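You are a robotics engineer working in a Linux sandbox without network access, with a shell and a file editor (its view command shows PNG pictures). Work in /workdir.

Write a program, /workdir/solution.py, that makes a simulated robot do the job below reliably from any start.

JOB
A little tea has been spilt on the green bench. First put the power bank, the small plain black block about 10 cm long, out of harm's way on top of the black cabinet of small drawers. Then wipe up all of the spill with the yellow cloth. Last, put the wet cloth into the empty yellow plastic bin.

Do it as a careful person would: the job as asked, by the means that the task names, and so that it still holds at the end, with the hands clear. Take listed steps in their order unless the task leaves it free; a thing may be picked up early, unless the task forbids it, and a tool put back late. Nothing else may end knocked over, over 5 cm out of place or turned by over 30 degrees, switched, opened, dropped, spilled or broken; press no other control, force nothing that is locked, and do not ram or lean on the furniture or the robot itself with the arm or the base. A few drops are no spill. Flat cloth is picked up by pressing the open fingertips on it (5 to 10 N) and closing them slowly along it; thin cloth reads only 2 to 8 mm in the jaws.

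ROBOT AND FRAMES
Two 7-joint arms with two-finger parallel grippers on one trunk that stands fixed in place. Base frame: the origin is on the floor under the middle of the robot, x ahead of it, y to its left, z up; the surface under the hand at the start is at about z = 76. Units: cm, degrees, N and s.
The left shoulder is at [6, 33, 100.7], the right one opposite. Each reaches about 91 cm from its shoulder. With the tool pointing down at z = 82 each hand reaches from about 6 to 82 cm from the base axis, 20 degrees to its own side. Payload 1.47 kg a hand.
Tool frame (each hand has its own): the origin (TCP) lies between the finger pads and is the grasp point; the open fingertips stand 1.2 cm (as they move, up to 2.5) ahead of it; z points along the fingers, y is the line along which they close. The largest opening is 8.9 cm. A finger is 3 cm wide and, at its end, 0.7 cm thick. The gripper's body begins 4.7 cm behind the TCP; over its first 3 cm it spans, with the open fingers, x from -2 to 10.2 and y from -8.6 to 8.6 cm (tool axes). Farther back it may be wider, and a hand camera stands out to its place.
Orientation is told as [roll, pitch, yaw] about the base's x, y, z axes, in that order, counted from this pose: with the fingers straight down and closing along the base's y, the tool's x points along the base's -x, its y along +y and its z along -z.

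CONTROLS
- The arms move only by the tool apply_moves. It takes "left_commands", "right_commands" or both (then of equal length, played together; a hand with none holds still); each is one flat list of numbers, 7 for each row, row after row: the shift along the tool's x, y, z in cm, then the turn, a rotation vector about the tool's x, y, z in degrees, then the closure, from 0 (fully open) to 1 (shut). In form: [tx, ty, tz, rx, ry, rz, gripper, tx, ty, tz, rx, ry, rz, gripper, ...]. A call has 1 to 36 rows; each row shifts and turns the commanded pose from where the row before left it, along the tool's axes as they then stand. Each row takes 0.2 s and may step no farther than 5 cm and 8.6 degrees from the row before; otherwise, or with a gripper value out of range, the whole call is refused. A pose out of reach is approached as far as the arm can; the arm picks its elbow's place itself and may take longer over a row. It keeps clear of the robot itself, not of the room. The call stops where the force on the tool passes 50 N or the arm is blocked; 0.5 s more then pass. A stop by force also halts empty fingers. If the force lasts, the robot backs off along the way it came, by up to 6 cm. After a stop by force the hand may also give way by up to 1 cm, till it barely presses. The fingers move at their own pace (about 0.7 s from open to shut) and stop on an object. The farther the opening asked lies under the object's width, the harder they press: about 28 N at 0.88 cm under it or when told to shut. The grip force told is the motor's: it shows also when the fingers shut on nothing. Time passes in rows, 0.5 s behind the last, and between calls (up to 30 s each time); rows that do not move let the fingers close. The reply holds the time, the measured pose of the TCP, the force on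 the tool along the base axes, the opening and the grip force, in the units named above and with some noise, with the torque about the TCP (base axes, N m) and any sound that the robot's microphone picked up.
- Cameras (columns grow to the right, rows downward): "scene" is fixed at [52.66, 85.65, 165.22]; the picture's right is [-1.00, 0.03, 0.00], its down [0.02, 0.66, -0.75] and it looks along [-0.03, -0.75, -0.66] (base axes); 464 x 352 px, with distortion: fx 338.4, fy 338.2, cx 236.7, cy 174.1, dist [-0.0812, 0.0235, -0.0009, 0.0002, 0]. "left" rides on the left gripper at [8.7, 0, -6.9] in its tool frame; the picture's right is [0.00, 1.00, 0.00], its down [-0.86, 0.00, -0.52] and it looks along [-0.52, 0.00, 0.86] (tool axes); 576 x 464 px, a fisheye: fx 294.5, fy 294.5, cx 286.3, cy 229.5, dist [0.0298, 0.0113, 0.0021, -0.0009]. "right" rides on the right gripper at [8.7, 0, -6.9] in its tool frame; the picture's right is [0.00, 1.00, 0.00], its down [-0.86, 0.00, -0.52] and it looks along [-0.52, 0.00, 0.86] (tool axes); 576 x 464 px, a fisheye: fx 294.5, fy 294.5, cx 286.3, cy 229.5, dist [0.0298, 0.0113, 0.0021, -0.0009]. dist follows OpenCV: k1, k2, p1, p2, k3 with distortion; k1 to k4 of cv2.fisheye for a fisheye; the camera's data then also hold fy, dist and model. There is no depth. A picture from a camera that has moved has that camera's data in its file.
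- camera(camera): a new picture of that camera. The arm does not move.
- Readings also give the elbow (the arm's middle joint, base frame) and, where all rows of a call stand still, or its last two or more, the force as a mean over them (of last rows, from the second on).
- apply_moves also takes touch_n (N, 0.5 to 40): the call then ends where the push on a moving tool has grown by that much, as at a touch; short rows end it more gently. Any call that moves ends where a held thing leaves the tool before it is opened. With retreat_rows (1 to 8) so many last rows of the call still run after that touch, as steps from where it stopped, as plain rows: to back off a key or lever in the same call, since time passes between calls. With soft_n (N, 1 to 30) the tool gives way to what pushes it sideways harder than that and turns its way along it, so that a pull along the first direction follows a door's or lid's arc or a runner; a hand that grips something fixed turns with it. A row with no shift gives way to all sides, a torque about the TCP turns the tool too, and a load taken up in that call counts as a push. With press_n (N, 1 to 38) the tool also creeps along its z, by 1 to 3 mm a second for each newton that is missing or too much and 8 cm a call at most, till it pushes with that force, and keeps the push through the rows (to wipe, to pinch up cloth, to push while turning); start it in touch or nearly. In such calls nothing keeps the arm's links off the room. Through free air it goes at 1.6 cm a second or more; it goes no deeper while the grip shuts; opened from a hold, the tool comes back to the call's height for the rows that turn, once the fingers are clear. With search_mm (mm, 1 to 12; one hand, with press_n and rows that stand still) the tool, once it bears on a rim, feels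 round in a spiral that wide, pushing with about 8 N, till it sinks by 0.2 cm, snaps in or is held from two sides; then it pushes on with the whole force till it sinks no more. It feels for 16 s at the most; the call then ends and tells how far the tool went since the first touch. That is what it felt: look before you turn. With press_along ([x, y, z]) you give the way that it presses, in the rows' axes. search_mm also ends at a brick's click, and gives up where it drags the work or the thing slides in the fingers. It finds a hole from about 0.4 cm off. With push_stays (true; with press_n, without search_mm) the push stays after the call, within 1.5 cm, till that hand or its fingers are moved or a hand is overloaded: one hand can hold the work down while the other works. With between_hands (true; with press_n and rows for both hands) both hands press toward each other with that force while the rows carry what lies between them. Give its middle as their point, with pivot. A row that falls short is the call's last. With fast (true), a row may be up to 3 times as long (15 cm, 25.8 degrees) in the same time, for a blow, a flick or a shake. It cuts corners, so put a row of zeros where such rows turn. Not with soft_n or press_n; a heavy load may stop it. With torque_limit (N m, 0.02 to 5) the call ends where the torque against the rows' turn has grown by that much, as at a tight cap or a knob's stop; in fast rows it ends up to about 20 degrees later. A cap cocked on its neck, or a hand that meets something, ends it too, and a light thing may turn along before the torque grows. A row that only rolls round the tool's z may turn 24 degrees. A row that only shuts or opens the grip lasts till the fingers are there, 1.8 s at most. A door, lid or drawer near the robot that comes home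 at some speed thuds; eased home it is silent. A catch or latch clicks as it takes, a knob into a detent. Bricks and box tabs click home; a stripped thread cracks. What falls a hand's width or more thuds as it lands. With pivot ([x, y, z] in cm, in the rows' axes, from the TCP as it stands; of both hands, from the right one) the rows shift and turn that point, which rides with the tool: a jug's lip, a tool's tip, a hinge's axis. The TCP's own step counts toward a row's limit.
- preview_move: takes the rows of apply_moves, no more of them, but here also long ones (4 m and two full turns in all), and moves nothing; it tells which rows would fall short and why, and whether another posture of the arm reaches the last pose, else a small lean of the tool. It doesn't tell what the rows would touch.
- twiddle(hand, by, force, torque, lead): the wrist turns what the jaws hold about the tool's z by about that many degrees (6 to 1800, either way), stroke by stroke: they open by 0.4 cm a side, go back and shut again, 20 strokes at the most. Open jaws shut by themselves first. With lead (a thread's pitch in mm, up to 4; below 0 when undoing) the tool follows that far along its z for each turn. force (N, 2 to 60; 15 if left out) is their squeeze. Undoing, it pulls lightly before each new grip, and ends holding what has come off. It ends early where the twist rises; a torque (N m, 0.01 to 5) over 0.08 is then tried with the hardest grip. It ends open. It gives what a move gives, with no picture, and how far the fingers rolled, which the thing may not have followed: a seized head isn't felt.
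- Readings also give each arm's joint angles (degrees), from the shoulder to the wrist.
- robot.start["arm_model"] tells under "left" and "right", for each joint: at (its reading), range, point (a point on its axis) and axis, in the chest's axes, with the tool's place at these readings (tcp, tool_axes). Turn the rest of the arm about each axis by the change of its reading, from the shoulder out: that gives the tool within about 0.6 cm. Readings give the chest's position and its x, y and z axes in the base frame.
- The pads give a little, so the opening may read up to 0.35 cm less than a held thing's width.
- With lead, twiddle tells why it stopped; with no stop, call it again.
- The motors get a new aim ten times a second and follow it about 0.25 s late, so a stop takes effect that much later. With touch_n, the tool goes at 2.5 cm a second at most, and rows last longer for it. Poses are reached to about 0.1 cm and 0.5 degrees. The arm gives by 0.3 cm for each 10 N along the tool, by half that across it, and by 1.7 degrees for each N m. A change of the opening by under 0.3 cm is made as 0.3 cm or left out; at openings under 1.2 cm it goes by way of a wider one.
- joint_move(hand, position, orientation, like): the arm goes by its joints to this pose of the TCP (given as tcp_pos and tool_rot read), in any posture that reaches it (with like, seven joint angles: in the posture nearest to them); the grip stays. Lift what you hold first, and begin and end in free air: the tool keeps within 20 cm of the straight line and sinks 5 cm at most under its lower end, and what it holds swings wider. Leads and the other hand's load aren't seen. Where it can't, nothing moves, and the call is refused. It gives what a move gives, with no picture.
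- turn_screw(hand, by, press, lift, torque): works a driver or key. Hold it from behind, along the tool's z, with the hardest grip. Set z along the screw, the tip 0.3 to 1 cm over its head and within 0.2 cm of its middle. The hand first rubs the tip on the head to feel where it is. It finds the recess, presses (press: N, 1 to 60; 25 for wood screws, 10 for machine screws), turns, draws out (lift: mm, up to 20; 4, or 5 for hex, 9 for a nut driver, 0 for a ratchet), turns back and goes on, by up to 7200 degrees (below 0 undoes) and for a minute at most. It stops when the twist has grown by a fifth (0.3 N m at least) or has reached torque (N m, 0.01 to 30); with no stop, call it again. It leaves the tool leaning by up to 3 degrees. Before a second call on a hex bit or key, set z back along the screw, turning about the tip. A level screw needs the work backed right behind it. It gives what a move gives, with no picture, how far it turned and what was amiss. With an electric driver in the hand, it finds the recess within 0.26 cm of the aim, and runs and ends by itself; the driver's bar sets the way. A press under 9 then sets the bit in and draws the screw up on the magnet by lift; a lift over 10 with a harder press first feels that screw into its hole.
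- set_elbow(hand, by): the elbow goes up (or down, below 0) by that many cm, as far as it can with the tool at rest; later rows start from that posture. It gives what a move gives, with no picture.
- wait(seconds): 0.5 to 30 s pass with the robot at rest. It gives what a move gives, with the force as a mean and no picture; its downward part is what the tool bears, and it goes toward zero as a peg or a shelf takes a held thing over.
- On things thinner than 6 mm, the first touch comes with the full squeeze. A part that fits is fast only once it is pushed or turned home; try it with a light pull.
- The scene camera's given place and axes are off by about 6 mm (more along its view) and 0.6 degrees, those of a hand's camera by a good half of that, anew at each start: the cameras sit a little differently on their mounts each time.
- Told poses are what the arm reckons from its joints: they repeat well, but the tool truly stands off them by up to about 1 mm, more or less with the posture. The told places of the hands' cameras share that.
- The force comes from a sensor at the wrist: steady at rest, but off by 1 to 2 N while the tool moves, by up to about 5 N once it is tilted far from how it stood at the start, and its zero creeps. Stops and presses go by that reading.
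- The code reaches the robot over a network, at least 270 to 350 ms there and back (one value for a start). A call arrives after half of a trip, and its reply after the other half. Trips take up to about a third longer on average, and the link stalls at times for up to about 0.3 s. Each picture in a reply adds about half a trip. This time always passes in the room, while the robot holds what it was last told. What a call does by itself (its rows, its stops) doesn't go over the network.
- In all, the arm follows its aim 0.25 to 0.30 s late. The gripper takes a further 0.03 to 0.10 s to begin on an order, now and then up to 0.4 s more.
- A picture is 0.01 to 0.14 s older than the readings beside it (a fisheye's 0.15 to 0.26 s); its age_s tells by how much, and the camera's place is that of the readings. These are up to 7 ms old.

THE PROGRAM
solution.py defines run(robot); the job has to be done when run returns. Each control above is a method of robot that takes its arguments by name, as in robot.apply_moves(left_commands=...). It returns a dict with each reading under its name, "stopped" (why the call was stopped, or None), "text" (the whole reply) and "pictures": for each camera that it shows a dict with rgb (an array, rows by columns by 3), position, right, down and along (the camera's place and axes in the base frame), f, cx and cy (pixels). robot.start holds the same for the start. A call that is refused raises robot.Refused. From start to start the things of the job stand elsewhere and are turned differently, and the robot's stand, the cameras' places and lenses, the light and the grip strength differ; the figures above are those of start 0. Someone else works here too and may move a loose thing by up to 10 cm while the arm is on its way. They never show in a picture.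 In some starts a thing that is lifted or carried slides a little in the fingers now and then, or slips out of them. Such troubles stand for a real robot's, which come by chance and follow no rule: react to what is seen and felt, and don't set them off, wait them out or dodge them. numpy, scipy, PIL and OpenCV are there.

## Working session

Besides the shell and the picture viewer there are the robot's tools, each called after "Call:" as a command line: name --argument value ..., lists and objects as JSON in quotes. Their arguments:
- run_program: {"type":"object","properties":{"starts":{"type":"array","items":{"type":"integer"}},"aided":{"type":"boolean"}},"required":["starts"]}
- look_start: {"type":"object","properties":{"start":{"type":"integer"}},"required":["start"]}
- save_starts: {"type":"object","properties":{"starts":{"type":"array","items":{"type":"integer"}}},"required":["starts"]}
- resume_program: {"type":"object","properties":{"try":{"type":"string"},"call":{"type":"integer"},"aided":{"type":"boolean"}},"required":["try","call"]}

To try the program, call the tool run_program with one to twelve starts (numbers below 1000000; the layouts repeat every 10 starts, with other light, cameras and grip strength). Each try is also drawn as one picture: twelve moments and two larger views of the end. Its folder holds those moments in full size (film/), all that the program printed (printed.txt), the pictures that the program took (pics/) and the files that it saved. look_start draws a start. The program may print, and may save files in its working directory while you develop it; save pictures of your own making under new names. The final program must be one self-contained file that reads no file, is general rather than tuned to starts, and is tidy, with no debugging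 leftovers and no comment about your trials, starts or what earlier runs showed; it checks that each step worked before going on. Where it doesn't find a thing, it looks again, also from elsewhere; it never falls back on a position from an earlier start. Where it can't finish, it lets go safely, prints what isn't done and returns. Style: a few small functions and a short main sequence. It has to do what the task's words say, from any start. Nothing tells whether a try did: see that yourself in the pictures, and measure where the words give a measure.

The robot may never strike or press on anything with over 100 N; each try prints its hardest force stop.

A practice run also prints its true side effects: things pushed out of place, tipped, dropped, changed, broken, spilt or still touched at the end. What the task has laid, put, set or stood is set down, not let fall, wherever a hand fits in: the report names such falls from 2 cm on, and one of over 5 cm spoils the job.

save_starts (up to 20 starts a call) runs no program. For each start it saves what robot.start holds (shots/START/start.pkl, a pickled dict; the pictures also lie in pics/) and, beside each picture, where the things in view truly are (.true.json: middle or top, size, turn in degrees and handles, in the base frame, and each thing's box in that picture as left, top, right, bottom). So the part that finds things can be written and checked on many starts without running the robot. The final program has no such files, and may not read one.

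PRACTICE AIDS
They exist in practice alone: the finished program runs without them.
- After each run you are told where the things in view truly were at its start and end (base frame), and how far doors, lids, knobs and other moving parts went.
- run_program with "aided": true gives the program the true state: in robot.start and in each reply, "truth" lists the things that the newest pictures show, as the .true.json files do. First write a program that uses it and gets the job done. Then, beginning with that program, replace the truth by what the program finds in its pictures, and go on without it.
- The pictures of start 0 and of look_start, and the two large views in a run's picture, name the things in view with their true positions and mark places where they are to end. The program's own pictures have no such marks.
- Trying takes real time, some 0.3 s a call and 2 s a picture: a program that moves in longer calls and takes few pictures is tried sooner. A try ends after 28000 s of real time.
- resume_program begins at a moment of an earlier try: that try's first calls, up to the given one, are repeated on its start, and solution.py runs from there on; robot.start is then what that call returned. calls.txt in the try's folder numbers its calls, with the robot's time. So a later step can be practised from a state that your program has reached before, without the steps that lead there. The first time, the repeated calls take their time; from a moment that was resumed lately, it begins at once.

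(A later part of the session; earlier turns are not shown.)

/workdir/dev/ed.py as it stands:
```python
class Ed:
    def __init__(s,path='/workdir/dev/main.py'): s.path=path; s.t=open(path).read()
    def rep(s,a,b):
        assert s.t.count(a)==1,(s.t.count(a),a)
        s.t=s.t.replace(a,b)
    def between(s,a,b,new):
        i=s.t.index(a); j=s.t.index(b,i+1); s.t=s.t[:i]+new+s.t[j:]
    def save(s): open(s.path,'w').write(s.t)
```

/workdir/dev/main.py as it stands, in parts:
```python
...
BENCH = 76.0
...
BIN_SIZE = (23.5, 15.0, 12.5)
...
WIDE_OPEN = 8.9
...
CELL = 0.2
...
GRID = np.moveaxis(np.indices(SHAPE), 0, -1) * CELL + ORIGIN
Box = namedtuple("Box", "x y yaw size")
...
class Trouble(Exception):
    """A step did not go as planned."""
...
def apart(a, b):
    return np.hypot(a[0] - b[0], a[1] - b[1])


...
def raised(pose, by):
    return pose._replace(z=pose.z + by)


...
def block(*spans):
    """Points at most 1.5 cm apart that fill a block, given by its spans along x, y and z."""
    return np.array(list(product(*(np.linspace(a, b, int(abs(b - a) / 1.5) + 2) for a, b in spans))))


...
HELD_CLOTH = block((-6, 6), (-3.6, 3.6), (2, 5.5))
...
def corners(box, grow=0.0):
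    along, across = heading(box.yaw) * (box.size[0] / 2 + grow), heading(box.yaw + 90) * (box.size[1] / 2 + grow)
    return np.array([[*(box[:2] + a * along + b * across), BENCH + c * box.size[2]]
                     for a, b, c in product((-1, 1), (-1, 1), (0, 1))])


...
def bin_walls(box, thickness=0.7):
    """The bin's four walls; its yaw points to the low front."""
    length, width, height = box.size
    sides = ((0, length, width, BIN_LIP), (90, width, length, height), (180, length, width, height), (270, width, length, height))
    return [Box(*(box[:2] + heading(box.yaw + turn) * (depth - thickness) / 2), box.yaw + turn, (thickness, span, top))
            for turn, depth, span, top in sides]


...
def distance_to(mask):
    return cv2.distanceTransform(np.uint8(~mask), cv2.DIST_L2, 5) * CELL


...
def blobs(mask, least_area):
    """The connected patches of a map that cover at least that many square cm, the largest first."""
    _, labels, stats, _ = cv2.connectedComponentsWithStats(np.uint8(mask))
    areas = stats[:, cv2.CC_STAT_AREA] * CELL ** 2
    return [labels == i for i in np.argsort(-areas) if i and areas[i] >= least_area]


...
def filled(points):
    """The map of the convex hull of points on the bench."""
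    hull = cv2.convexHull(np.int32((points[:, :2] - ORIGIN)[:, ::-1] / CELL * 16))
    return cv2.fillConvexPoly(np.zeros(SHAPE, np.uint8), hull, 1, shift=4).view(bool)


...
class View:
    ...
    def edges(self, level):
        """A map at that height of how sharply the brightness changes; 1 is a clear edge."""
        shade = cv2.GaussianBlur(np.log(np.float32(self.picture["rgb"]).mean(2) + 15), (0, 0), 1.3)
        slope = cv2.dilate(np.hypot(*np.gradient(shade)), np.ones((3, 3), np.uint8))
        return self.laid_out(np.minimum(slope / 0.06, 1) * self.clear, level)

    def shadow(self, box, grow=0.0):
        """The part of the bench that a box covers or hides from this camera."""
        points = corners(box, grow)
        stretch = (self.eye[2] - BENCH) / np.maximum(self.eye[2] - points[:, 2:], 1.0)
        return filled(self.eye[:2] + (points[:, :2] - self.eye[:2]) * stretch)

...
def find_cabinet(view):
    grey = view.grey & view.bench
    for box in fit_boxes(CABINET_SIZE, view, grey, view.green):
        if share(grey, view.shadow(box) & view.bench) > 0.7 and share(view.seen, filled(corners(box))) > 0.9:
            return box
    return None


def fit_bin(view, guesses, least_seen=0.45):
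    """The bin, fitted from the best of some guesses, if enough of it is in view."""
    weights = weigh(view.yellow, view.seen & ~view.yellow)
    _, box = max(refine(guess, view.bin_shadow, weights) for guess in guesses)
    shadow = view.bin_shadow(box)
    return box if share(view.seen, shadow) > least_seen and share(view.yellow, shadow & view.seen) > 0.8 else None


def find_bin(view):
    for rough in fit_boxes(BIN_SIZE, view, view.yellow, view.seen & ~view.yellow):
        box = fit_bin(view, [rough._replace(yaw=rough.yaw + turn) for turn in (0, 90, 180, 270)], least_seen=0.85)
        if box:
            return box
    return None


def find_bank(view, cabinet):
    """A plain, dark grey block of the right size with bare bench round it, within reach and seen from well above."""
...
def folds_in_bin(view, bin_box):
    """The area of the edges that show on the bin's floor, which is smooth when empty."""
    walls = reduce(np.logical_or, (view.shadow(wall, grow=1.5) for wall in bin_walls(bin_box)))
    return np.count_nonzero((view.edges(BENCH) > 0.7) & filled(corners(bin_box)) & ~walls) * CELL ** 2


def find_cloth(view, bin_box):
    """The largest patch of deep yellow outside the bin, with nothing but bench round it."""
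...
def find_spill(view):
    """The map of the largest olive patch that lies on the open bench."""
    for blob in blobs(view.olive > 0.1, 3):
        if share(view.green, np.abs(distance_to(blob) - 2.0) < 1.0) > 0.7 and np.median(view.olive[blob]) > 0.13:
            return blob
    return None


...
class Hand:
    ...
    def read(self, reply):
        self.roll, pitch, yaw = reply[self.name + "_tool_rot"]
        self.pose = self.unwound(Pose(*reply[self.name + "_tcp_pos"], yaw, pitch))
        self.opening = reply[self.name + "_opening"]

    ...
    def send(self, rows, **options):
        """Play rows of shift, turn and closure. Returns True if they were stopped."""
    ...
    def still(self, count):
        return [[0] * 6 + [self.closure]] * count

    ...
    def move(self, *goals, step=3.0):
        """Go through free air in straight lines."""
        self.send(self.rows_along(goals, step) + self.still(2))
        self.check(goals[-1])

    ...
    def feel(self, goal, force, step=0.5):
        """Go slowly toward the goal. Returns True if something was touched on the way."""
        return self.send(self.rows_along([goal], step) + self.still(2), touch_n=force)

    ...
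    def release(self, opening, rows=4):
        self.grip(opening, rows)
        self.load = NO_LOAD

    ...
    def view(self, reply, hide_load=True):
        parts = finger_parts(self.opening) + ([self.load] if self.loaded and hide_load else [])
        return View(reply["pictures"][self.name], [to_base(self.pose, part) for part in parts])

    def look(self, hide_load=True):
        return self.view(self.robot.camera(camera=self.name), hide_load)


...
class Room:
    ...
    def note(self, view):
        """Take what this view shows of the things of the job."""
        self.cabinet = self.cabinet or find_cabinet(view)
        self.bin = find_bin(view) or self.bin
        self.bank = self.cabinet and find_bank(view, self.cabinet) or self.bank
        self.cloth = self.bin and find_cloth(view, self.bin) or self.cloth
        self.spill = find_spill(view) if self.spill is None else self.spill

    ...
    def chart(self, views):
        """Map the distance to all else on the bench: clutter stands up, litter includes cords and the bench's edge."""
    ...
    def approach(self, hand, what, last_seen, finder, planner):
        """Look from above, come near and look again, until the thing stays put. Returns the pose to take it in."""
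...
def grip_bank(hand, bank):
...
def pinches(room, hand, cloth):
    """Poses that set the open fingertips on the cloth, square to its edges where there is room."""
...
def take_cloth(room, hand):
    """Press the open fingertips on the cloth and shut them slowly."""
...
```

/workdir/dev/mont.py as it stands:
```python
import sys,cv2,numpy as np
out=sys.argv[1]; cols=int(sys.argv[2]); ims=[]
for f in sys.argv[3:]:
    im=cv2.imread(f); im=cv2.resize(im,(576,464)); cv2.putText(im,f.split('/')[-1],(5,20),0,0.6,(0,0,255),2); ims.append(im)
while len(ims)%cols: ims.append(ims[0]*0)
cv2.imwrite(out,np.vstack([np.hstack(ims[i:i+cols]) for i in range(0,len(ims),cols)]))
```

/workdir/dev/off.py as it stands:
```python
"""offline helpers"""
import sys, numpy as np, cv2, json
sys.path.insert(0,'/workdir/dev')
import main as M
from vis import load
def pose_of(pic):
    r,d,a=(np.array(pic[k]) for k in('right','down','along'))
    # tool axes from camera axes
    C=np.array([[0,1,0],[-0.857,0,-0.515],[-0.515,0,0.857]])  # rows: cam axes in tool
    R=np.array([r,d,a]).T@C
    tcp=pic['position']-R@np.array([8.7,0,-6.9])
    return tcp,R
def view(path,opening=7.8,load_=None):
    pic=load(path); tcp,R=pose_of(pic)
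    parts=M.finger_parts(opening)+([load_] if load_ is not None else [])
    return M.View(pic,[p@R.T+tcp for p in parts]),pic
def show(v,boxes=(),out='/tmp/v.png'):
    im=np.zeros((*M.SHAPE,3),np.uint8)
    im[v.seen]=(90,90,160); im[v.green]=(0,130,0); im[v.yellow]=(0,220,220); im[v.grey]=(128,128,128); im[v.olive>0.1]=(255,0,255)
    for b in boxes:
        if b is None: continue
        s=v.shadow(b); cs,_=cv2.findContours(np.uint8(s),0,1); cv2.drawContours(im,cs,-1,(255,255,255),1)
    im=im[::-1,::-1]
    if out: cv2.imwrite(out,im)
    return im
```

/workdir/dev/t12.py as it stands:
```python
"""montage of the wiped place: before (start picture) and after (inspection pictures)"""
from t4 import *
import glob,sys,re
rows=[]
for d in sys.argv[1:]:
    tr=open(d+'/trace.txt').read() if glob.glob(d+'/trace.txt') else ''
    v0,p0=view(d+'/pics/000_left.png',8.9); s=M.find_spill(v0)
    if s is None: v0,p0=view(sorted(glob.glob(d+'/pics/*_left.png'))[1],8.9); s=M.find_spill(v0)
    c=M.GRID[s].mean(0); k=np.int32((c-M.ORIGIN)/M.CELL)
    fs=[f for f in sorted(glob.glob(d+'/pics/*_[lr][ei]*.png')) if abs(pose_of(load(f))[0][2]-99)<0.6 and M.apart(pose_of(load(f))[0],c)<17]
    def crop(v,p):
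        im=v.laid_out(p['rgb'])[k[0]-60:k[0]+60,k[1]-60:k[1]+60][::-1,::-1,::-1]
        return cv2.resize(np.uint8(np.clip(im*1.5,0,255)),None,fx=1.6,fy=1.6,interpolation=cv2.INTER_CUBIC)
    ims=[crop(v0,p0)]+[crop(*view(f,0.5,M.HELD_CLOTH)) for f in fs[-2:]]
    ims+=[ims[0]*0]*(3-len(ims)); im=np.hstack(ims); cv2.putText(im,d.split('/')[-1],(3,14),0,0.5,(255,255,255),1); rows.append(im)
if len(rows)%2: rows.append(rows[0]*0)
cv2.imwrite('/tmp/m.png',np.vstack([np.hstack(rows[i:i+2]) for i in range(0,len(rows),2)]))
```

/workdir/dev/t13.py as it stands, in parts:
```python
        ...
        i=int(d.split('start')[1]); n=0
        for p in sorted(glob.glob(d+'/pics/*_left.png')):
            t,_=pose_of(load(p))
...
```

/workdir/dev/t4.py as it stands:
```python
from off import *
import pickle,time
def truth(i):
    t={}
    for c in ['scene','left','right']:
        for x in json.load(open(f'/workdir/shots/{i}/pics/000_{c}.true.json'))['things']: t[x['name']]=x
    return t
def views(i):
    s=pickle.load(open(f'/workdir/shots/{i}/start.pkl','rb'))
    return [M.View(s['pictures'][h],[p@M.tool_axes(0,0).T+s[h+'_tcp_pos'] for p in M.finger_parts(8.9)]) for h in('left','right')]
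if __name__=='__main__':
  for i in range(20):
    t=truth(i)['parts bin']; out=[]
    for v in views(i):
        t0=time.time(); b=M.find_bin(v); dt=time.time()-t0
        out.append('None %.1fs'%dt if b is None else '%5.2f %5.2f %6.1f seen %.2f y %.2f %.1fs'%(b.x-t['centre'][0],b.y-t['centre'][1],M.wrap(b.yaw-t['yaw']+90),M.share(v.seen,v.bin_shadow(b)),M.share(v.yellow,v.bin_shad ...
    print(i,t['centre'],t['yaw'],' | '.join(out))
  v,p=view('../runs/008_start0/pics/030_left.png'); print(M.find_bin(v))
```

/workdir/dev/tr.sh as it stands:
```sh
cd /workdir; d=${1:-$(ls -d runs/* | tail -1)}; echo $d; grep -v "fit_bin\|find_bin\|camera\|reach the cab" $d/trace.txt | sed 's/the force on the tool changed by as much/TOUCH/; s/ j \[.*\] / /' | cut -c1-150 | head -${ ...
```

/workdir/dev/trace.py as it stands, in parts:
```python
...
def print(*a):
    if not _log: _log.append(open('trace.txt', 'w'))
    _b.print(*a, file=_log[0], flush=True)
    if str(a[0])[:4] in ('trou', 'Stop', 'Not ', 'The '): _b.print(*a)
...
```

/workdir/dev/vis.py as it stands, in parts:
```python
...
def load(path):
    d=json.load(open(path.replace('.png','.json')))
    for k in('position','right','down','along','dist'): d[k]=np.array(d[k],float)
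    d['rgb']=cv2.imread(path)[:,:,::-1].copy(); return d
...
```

```bash
cd /workdir; for s in 34 37 46; do echo == $s; grep -v "fit_bin\|find_bin\|camera\|reach the cab" runs/028_start$s/trace.txt | sed 's/the force on the tool changed by as much/TOUCH/; s/ j \[[^]]*\] / /' | grep -B9 -A9 "^trouble" | cut -c1-170; done; grep -h "spill_is_gone\|folds_in" runs/028_start*/trace.txt | tr '\n' ' '; cd dev; python3 t12.py ../runs/028_start*
```

```text
== 34
   best ['take the power bank'] -> Pose(54.18 20.19 78.96 221.8 0.0)
9 t27 l n3  [54.24, 20.19, 87.04] [0.1, 0.3, -137.8] o 7.81 F [-0.2, 0.0, 0.5]  
10 t29 l n4  [54.11, 20.17, 82.41] [0.0, -0.2, -138.3] o 7.81 F [-0.1, 0.1, 0.2]  
11 t32 l n9 {'touch_n': 6} [54.18, 20.16, 79.0] [0.0, -0.2, -138.3] o 7.81 F [-0.2, 0.1, 0.5]  
   find_bank  -> Box(54.03 19.79 41.8 )
13 t36 l n7  [54.16, 20.15, 79.07] [0.1, -0.2, -137.9] o 4.99 F [-1.5, -0.5, 3.4]  
14 t37 l n4  [54.14, 20.13, 79.07] [0.1, -0.1, -137.9] o 4.99 F [-3.2, -0.4, 4.3]  
   best ['lay the power bank down'] -> Pose(61.93 22.01 79.07 168.9 -0.1)
15 t40 l n6  [54.16, 20.17, 83.97] [-0.3, -0.4, -137.9] o 0.0 F [-0.3, 0.4, 0.0] the held thing left the tool; the comman 
trouble: the left hand has lost its load
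16 t42 l n6 {'touch_n': 10} [54.2, 20.15, 86.99] [-0.3, -0.4, -137.9] o 0.0 F [-0.3, -0.1, 0.0]  
17 t45 l n4  [54.14, 20.17, 86.97] [0.0, -0.2, -137.9] o 7.75 F [-0.2, 0.0, 0.1]  
18 t48 l n13  [50.14, 18.08, 118.02] [0.4, 34.9, -179.7] o 7.75 F [0.4, -0.3, 0.2]  
   find_bank  -> Box(54.12 20.87 221.8 )
   best ['take the power bank'] -> Pose(54.12 20.87 78.96 221.8 0.0)
20 t53 l n13  [54.08, 20.94, 87.02] [-0.2, 0.0, -138.2] o 7.75 F [-0.1, 0.5, 0.2]  
   find_bank  -> Box(54.01 20.47 220.3 )
   best ['take the power bank'] -> Pose(54.01 20.47 78.96 220.3 0.0)
22 t56 l n3  [54.02, 20.51, 86.89] [-0.2, 0.0, -139.7] o 7.75 F [-0.5, 0.1, 0.4]  
== 37
   find_bank  -> Box(57.21 9.99 205.3 )
   best ['take the power bank'] -> Pose(57.21 9.99 78.96 205.3 0.0)
9 t27 l n3  [57.19, 10.03, 86.91] [0.3, -0.2, -154.8] o 7.79 F [0.1, 0.0, -0.1]  
10 t28 l n4  [57.21, 9.94, 82.52] [-0.1, 0.0, -154.8] o 7.79 F [0.1, -0.1, 0.2]  
11 t31 l n10 {'touch_n': 6} [57.19, 10.04, 78.99] [-0.1, 0.0, -154.7] o 7.79 F [-0.1, -0.1, 0.4]  
   find_bank  -> None
13 t35 l n7  [57.19, 10.04, 79.0] [-0.1, 0.0, -154.7] o 3.99 F [-0.1, -0.1, 0.3]  
14 t37 l n4  [57.19, 10.04, 79.0] [-0.1, 0.0, -154.7] o 0.0 F [0.0, -0.1, 0.3]  
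15 t40 l n7  [57.19, 10.04, 79.0] [-0.1, 0.0, -154.7] o 7.79 F [-0.2, 0.0, 0.2]  
trouble: the fingers did not close on the power bank
16 t45 l n11 {'touch_n': 10} [57.19, 10.02, 86.94] [-0.1, 0.0, -154.7] o 7.79 F [0.1, 0.0, 0.0]  
17 t46 l n4  [57.19, 10.02, 86.92] [-0.1, 0.0, -154.7] o 7.79 F [0.0, -0.1, -0.3]  
18 t50 l n13  [50.06, 18.09, 117.99] [0.0, 34.9, -179.9] o 7.79 F [0.1, 0.0, 0.3]  
   find_bank  -> Box(50.50 6.08 207.6 )
   best ['take the power bank'] -> Pose(50.50 6.08 78.96 207.6 0.0)
20 t55 l n14  [50.47, 5.95, 87.02] [0.0, 0.1, -152.5] o 7.79 F [0.0, 0.1, 0.0]  
   find_bank  -> Box(50.68 6.33 205.3 )
   best ['take the power bank'] -> Pose(50.68 6.33 78.96 205.3 0.0)
22 t57 l n3  [50.73, 6.41, 86.93] [0.1, 0.1, -155.0] o 7.79 F [-0.1, 0.0, 0.2]  
== 46
9 t28 l n3  [54.88, 26.77, 86.97] [0.0, 0.2, -138.9] o 7.8 F [0.0, 0.3, -0.1]  
10 t30 l n4  [54.86, 26.82, 82.4] [0.2, 0.0, -138.9] o 7.8 F [-0.2, -0.1, 0.1]  
11 t32 l n9 {'touch_n': 6} [54.88, 26.82, 79.02] [0.2, 0.0, -138.9] o 7.8 F [-0.2, 0.0, 0.0]  
   find_bank  -> Box(54.86 26.85 42.6 )
13 t36 l n7  [54.78, 26.83, 79.08] [-0.1, -0.1, -138.9] o 4.99 F [-0.2, -0.9, 2.2]  
14 t39 l n4  [54.86, 26.82, 79.1] [-0.1, -0.1, -138.9] o 4.99 F [-2.0, -0.3, 3.4]  
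   best ['lay the power bank down'] -> Pose(69.98 28.00 79.10 175.5 -0.1)
15 t42 l n6  [54.91, 26.84, 84.01] [-0.1, -0.1, -139.0] o 4.99 F [-0.2, 0.3, -1.5]  
16 t44 l n11  [67.16, 27.79, 84.15] [0.0, -0.2, -176.1] o 0.0 F [0.0, 0.2, 0.5] the held thing left the tool; the comman 
trouble: the left hand has lost its load
17 t46 l n5 {'touch_n': 10} [67.16, 27.8, 87.0] [0.0, -0.1, -176.0] o 0.0 F [-0.2, 0.1, 0.3]  
18 t49 l n4  [67.17, 27.8, 87.01] [0.0, -0.1, -176.0] o 7.8 F [0.0, 0.2, 0.2]  
19 t52 l n14  [54.08, 34.09, 117.99] [0.1, 34.9, 179.8] o 7.8 F [-0.3, 0.6, -0.2]  
   find_bank  -> Box(62.28 27.28 198.9 )
   best ['take the power bank'] -> Pose(62.28 27.28 78.96 198.9 0.0)
21 t57 l n13  [62.31, 27.3, 86.97] [-0.2, 0.2, -160.9] o 7.8 F [-0.2, 0.1, 0.1]  
   find_bank  -> Box(61.65 27.41 199.7 )
   best ['take the power bank'] -> Pose(61.65 27.41 78.96 199.7 0.0)
23 t60 l n3  [61.6, 27.43, 86.95] [0.1, -0.2, -160.4] o 7.8 F [-0.1, 0.2, 0.1]  
   spill_is_gone  -> True    folds_in_bin  -> 18.320000000000004    spill_is_gone  -> True    folds_in_bin  -> 15.080000000000004    spill_is_gone  -> True    folds_in_bin  -> 27.720000000000006    spill_is_gone  -> True    folds_in_bin  -> 6.7200000000000015    spill_is_gone  -> True    folds_in_bin  -> 17.440000000000005    spill_is_gone  -> True    folds_in_bin  -> 10.440000000000001 
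```

View /tmp/m.png

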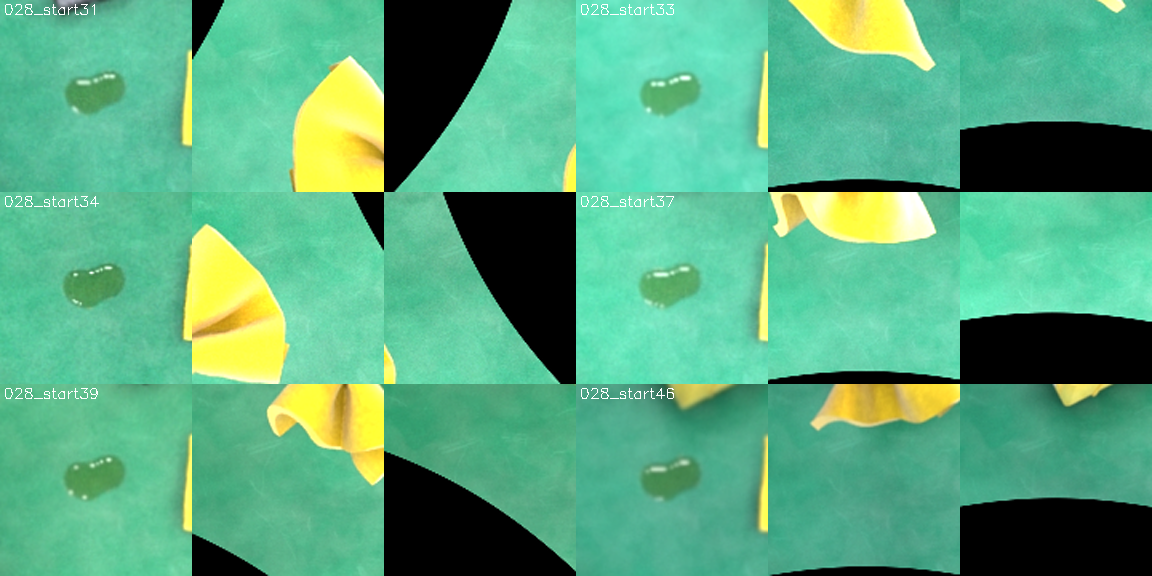

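```bash
cd /workdir/dev; cat > t15.py <<'E'
from t4 import *
import glob,re
from multiprocessing import Pool
from main import *
def measure(view,bin_box):
    walls = reduce(np.logical_or, (view.shadow(wall, grow=1.5) for wall in bin_walls(bin_box)))
    floor=filled(corners(bin_box)) & ~walls & view.seen; e=view.edges(BENCH)
    return '/'.join('%.1f'%(np.count_nonzero((e > t) & floor) * CELL ** 2) for t in (0.7,0.5,0.35))+' of %.0f'%(floor.sum()*.04)
def one(d):
    i=int(d.split('start')[1]); t=truth(i%10)['parts bin']; b=Box(*t['centre'][:2],t['yaw']-90,BIN_SIZE)
    fs=[f for f in sorted(glob.glob(d+'/pics/*_[lr][ei]*.png')) if abs(pose_of(load(f))[0][2]-99)<0.6 and apart(pose_of(load(f))[0],b)<2.5]
    if len(fs)<2: return d
    v0=view(sorted(glob.glob(d+'/pics/*_left.png'))[1],8.9)[0]
    v1=view(fs[0],0.8,block((-7.5,7.5),(-5,5),(1,6)))[0]; v2=view(fs[-1],8.9 if d>'../runs/020' else 3.2)[0]
    return '%s lookout %s | held %s | done %s'%(d[8:],measure(v0,fit_bin(v0,[b]) or b),measure(v1,fit_bin(view(fs[0],0.8)[0],[b]) or b),measure(v2,fit_bin(v2,[b]) or b))
if __name__=='__main__':
    for r in Pool(2).imap(one,sorted(glob.glob('../runs/019_*')+glob.glob('../runs/028_*')+['../runs/018_start24','../runs/018_start29'])): print(r)
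E
python3 t15.py; cd ..; python3 dev/mont.py /tmp/m.png 2 $(ls runs/028_start37/pics/*_right.png | tail -2) $(ls runs/028_start46/pics/*_left.png | tail -2)
```

```text
018_start24 lookout 0.0/0.0/0.8 of 86 | held 0.0/0.0/0.0 of 22 | done 19.1/33.8/61.4 of 197
018_start29 lookout 0.0/0.0/3.5 of 98 | held 0.0/0.0/0.9 of 27 | done 30.2/46.0/69.6 of 197
019_start30 lookout 0.0/0.2/3.5 of 155 | held 0.0/0.0/0.0 of 32 | done 11.8/22.6/46.6 of 197
019_start32 lookout 0.0/1.5/7.9 of 113 | held 0.0/0.5/1.6 of 21 | done 25.8/43.4/74.4 of 198
019_start35 lookout 0.0/0.0/0.0 of 56 | held 0.0/0.0/0.0 of 26 | done 13.0/26.0/51.2 of 196
019_start36 lookout 0.0/0.0/0.2 of 185 | held 0.0/0.0/0.0 of 23 | done 10.8/25.9/51.1 of 196
019_start38 lookout 0.0/0.4/9.4 of 112 | held 0.0/0.8/1.6 of 20 | done 9.5/19.2/33.9 of 196
028_start31 lookout 0.0/2.4/8.5 of 130 | held 0.0/0.0/0.0 of 20 | done 18.3/27.6/43.3 of 196
028_start33 lookout 0.0/0.0/0.0 of 106 | held 0.0/0.0/0.0 of 22 | done 15.5/28.7/48.6 of 197
028_start34 lookout 0.0/0.0/9.3 of 89 | held 0.0/0.2/1.9 of 27 | done 27.7/44.2/69.2 of 197
028_start37 lookout 0.0/0.0/0.0 of 19 | held 0.0/0.0/1.2 of 32 | done 6.7/15.8/30.3 of 196
028_start39 lookout 0.0/0.0/0.0 of 92 | held 0.0/0.0/1.3 of 30 | done 17.4/29.2/51.8 of 197
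028_start46 lookout 0.0/0.0/0.1 of 188 | held 0.0/0.0/0.0 of 27 | done 10.4/19.4/37.3 of 196
```

View /tmp/m.png

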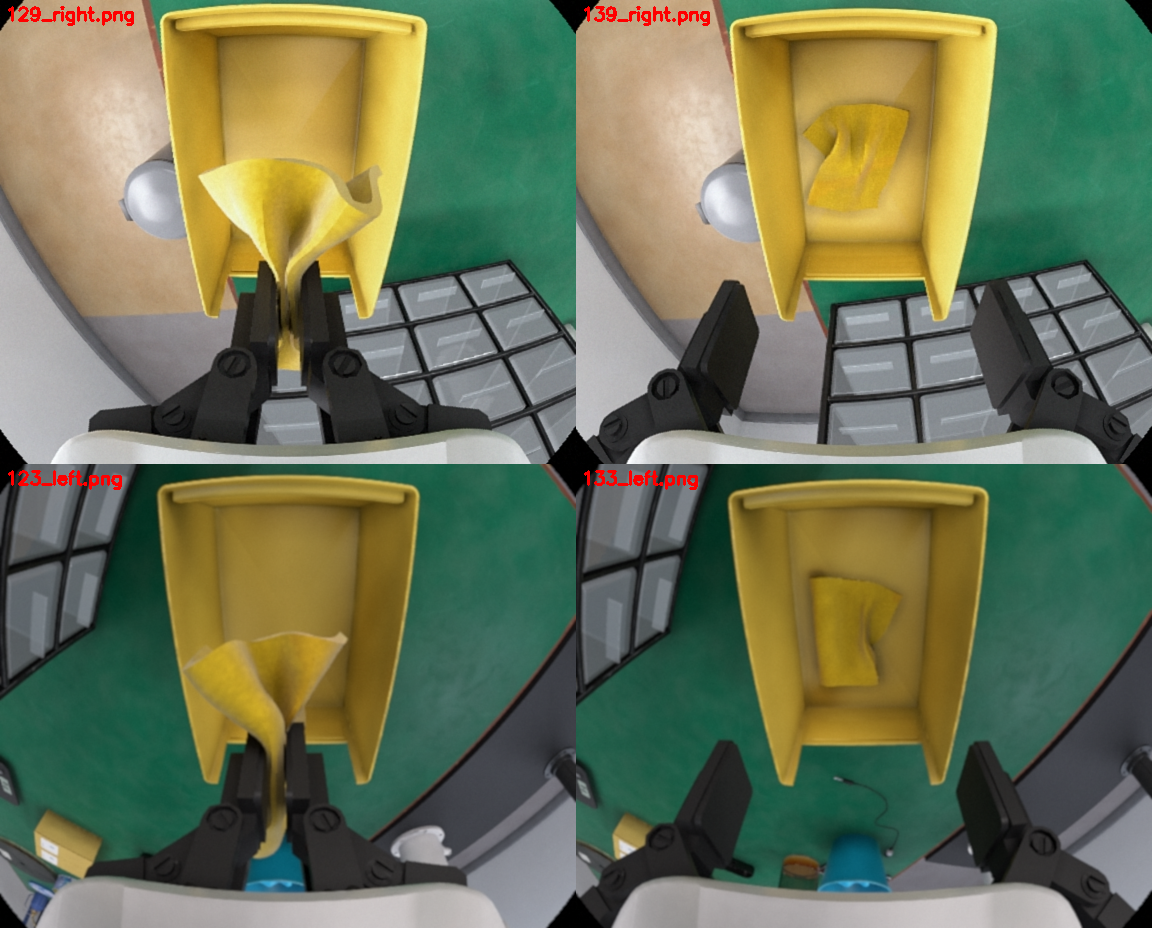

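```bash
cd /workdir/dev; cat > t16.py <<'E'
from t4 import *
import glob,re
from multiprocessing import Pool
from main import *
def one(d):
    v0=view(d+'/pics/000_left.png',8.9)[0]; s=find_spill(v0)
    if s is None: v0=view(sorted(glob.glob(d+'/pics/*_left.png'))[1],8.9)[0]; s=find_spill(v0)
    c=GRID[s].mean(0); wet=distance_to(s)<9
    fs=[f for f in sorted(glob.glob(d+'/pics/*_[lr][ei]*.png')) if abs(pose_of(load(f))[0][2]-99)<0.6 and apart(pose_of(load(f))[0],c)<17]
    out=[]
    for f in fs[:2]:
        v=view(f,0.8,HELD_CLOTH)[0]
        t=max([t for t in np.arange(0.01,0.2,0.005) if blobs((v.olive>t)&wet,0.12)],default=0); out.append('%.3f'%t)
    cl=re.findall(r'find_cloth  -> Box\((\S+ \S+)',open(d+'/trace.txt').read())
    return '%s spill %.2f rest %s cloth %s'%(d[8:],np.median(v0.olive[s]),' '.join(out),cl)
if __name__=='__main__':
    for r in Pool(2).imap(one,sorted(glob.glob('../runs/019_*')+glob.glob('../runs/028_*')+['../runs/018_start%d'%i for i in (20,24,25,29)])): print(r)
E
python3 t16.py
```

```text
018_start20 spill 0.19 rest 0.000 0.000 cloth ['34.10 3.10', '34.60 3.20', '34.10 2.90']
018_start24 spill 0.19 rest 0.000 0.000 cloth ['34.40 -7.50', '34.50 -6.90', '34.40 -7.60']
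018_start25 spill 0.19 rest 0.000 0.000 cloth ['39.70 3.00', '39.00 2.60', '39.50 3.20']
018_start29 spill 0.20 rest 0.000 0.010 cloth ['34.20 2.50', '35.00 3.50', '34.70 2.70']
019_start30 spill 0.19 rest 0.010 0.010 cloth ['34.90 2.00', '34.20 3.00', '34.80 2.70', '34.60 2.50']
019_start32 spill 0.19 rest 0.015 0.010 cloth ['34.70 -1.90', '34.40 -1.40', '34.50 -2.40', '34.00 -1.80']
019_start35 spill 0.18 rest 0.010 0.015 cloth ['39.20 2.80', '39.40 2.60', '39.40 2.70']
019_start36 spill 0.20 rest 0.000 0.020 cloth ['34.70 -6.90', '33.90 -7.80', '34.20 -7.50', '34.32 -6.72']
019_start38 spill 0.19 rest 0.000 0.000 cloth ['34.50 -2.00', '34.50 -2.40', '34.07 -2.09']
028_start31 spill 0.20 rest 0.000 0.000 cloth ['34.50 -2.80', '34.30 -1.70', '34.70 -2.00']
028_start33 spill 0.20 rest 0.000 0.000 cloth ['34.40 -7.10', '34.70 -6.90', '34.60 -7.40', '34.19 -7.14', '34.70 -7.00', '34.70 -7.30']
028_start34 spill 0.19 rest 0.010 0.015 cloth ['34.30 -7.00', '34.60 -7.30', '34.40 -7.20', '34.40 -7.10']
028_start37 spill 0.19 rest 0.000 0.000 cloth ['38.70 -7.10', '40.10 -7.40', '39.40 -7.20']
028_start39 spill 0.18 rest 0.010 0.010 cloth ['34.50 2.00', '34.20 2.50', '34.60 3.00', '34.30 2.50']
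028_start46 spill 0.20 rest 0.000 0.035 cloth ['34.00 -8.00', '34.20 -7.30', '34.90 -7.30', '34.80 -7.50']
```

```bash
cd /workdir/dev; cp main.py main_v4.py; cat > e26.py <<'E'
from ed import Ed
e=Ed()
e.rep('folds_in_bin(view, room.bin) > 6','folds_in_bin(view, room.bin) > 2')
e.rep('tries=10','tries=15')
e.between('def take_cloth(room, hand):','    hand.send(hand.still(5), press_n=7)','''def take_cloth(room, hand):
    """Press the open fingertips on the cloth and shut them slowly."""
    hand.release(WIDE_OPEN, rows=1)
    pose = room.approach(hand, "the cloth", room.cloth, room.sight_cloth, lambda cloth: pinches(room, hand, cloth))
    hand.move(raised(pose, 3))
    hand.feel(raised(pose, -1.5), force=4, step=0.3)
    if room.sight_cloth(hand.look()) and apart(room.cloth, pose) > 3:
        raise Trouble("the cloth is not under the fingers")
''')
e.between('    def note(self, view):','    def chart(self, views):','''    def note(self, view):
        """Take what this view shows of the things of the job."""
        self.cabinet = self.cabinet or find_cabinet(view)
        self.bin = find_bin(view) or self.bin
        self.spill = find_spill(view) if self.spill is None else self.spill
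        if self.cabinet:
            self.sight_bank(view)
        if self.bin:
            self.sight_cloth(view)

    def sight_bank(self, view):
        bank = find_bank(view, self.cabinet)
        self.bank = bank or self.bank
        return bank

    def sight_cloth(self, view):
        cloth = find_cloth(view, self.bin)
        self.cloth = cloth or self.cloth
        return cloth

''')
e.rep('''    blocked = hand.feel(pose, force=6)
    now = None if blocked else find_bank(hand.look(), room.cabinet)
    if blocked or now and apart(now, room.bank) > 1.5:
        raise Trouble("the power bank is not between the fingers")
    grip_bank(hand, room.bank)
''','''    blocked = hand.feel(pose, force=6)
    now = find_bank(hand.look(), room.cabinet) or room.bank
    if blocked or apart(now, room.bank) > 1.5:
        raise Trouble("the power bank is not between the fingers")
    grip_bank(hand, room.bank)
''')
e.save()
E
python3 e26.py; awk 'length>125 {print FILENAME": "FNR": "length}' main.py | tr '\n' ' '; python3 -m pyflakes main.py 2>&1 | head; awk 'length>125' main.py
```

```text
main.py: 146: 130 main.py: 527: 130 main.py: 528: 129 main.py: 728: 142 main.py: 902: 130 main.py: 933: 136 main.py: 936: 140 
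python3.13: No module named pyflakes
    sides = ((0, length, width, BIN_LIP), (90, width, length, height), (180, length, width, height), (270, width, length, height))
        seen, green, cords, bench = (np.any([getattr(v, name) for v in views], 0) for name in ("seen", "green", "cords", "bench"))
        things = np.all([~v.seen | v.shadow(self.cabinet, 2) | v.shadow(self.bin, 2) | v.shadow(self.bank, 2) for v in views], 0)
            yield Plan(min(gap, 2) + min(space[0], 8) + min(space[1], 8) / 4 - abs(pitch) / 30 - abs(wrap(turn, 90)) / 30, (start, end, goal))
    """Zigzags over the spill. The hand leans or the strokes are shorter where room is scarce; only the cloth may brush things."""
        spots = [heading(yaw) * (middle + 8.5) + heading(yaw + 90) * extent[:, 1].mean() for middle in (borders[1:] + borders[:-1]) / 2]
            yield Plan(np.mean([room.over_bench(pose) for pose in poses]) - len(poses) / 4 - abs(poses[0].yaw - hand.pose.yaw) / 400, poses)
```

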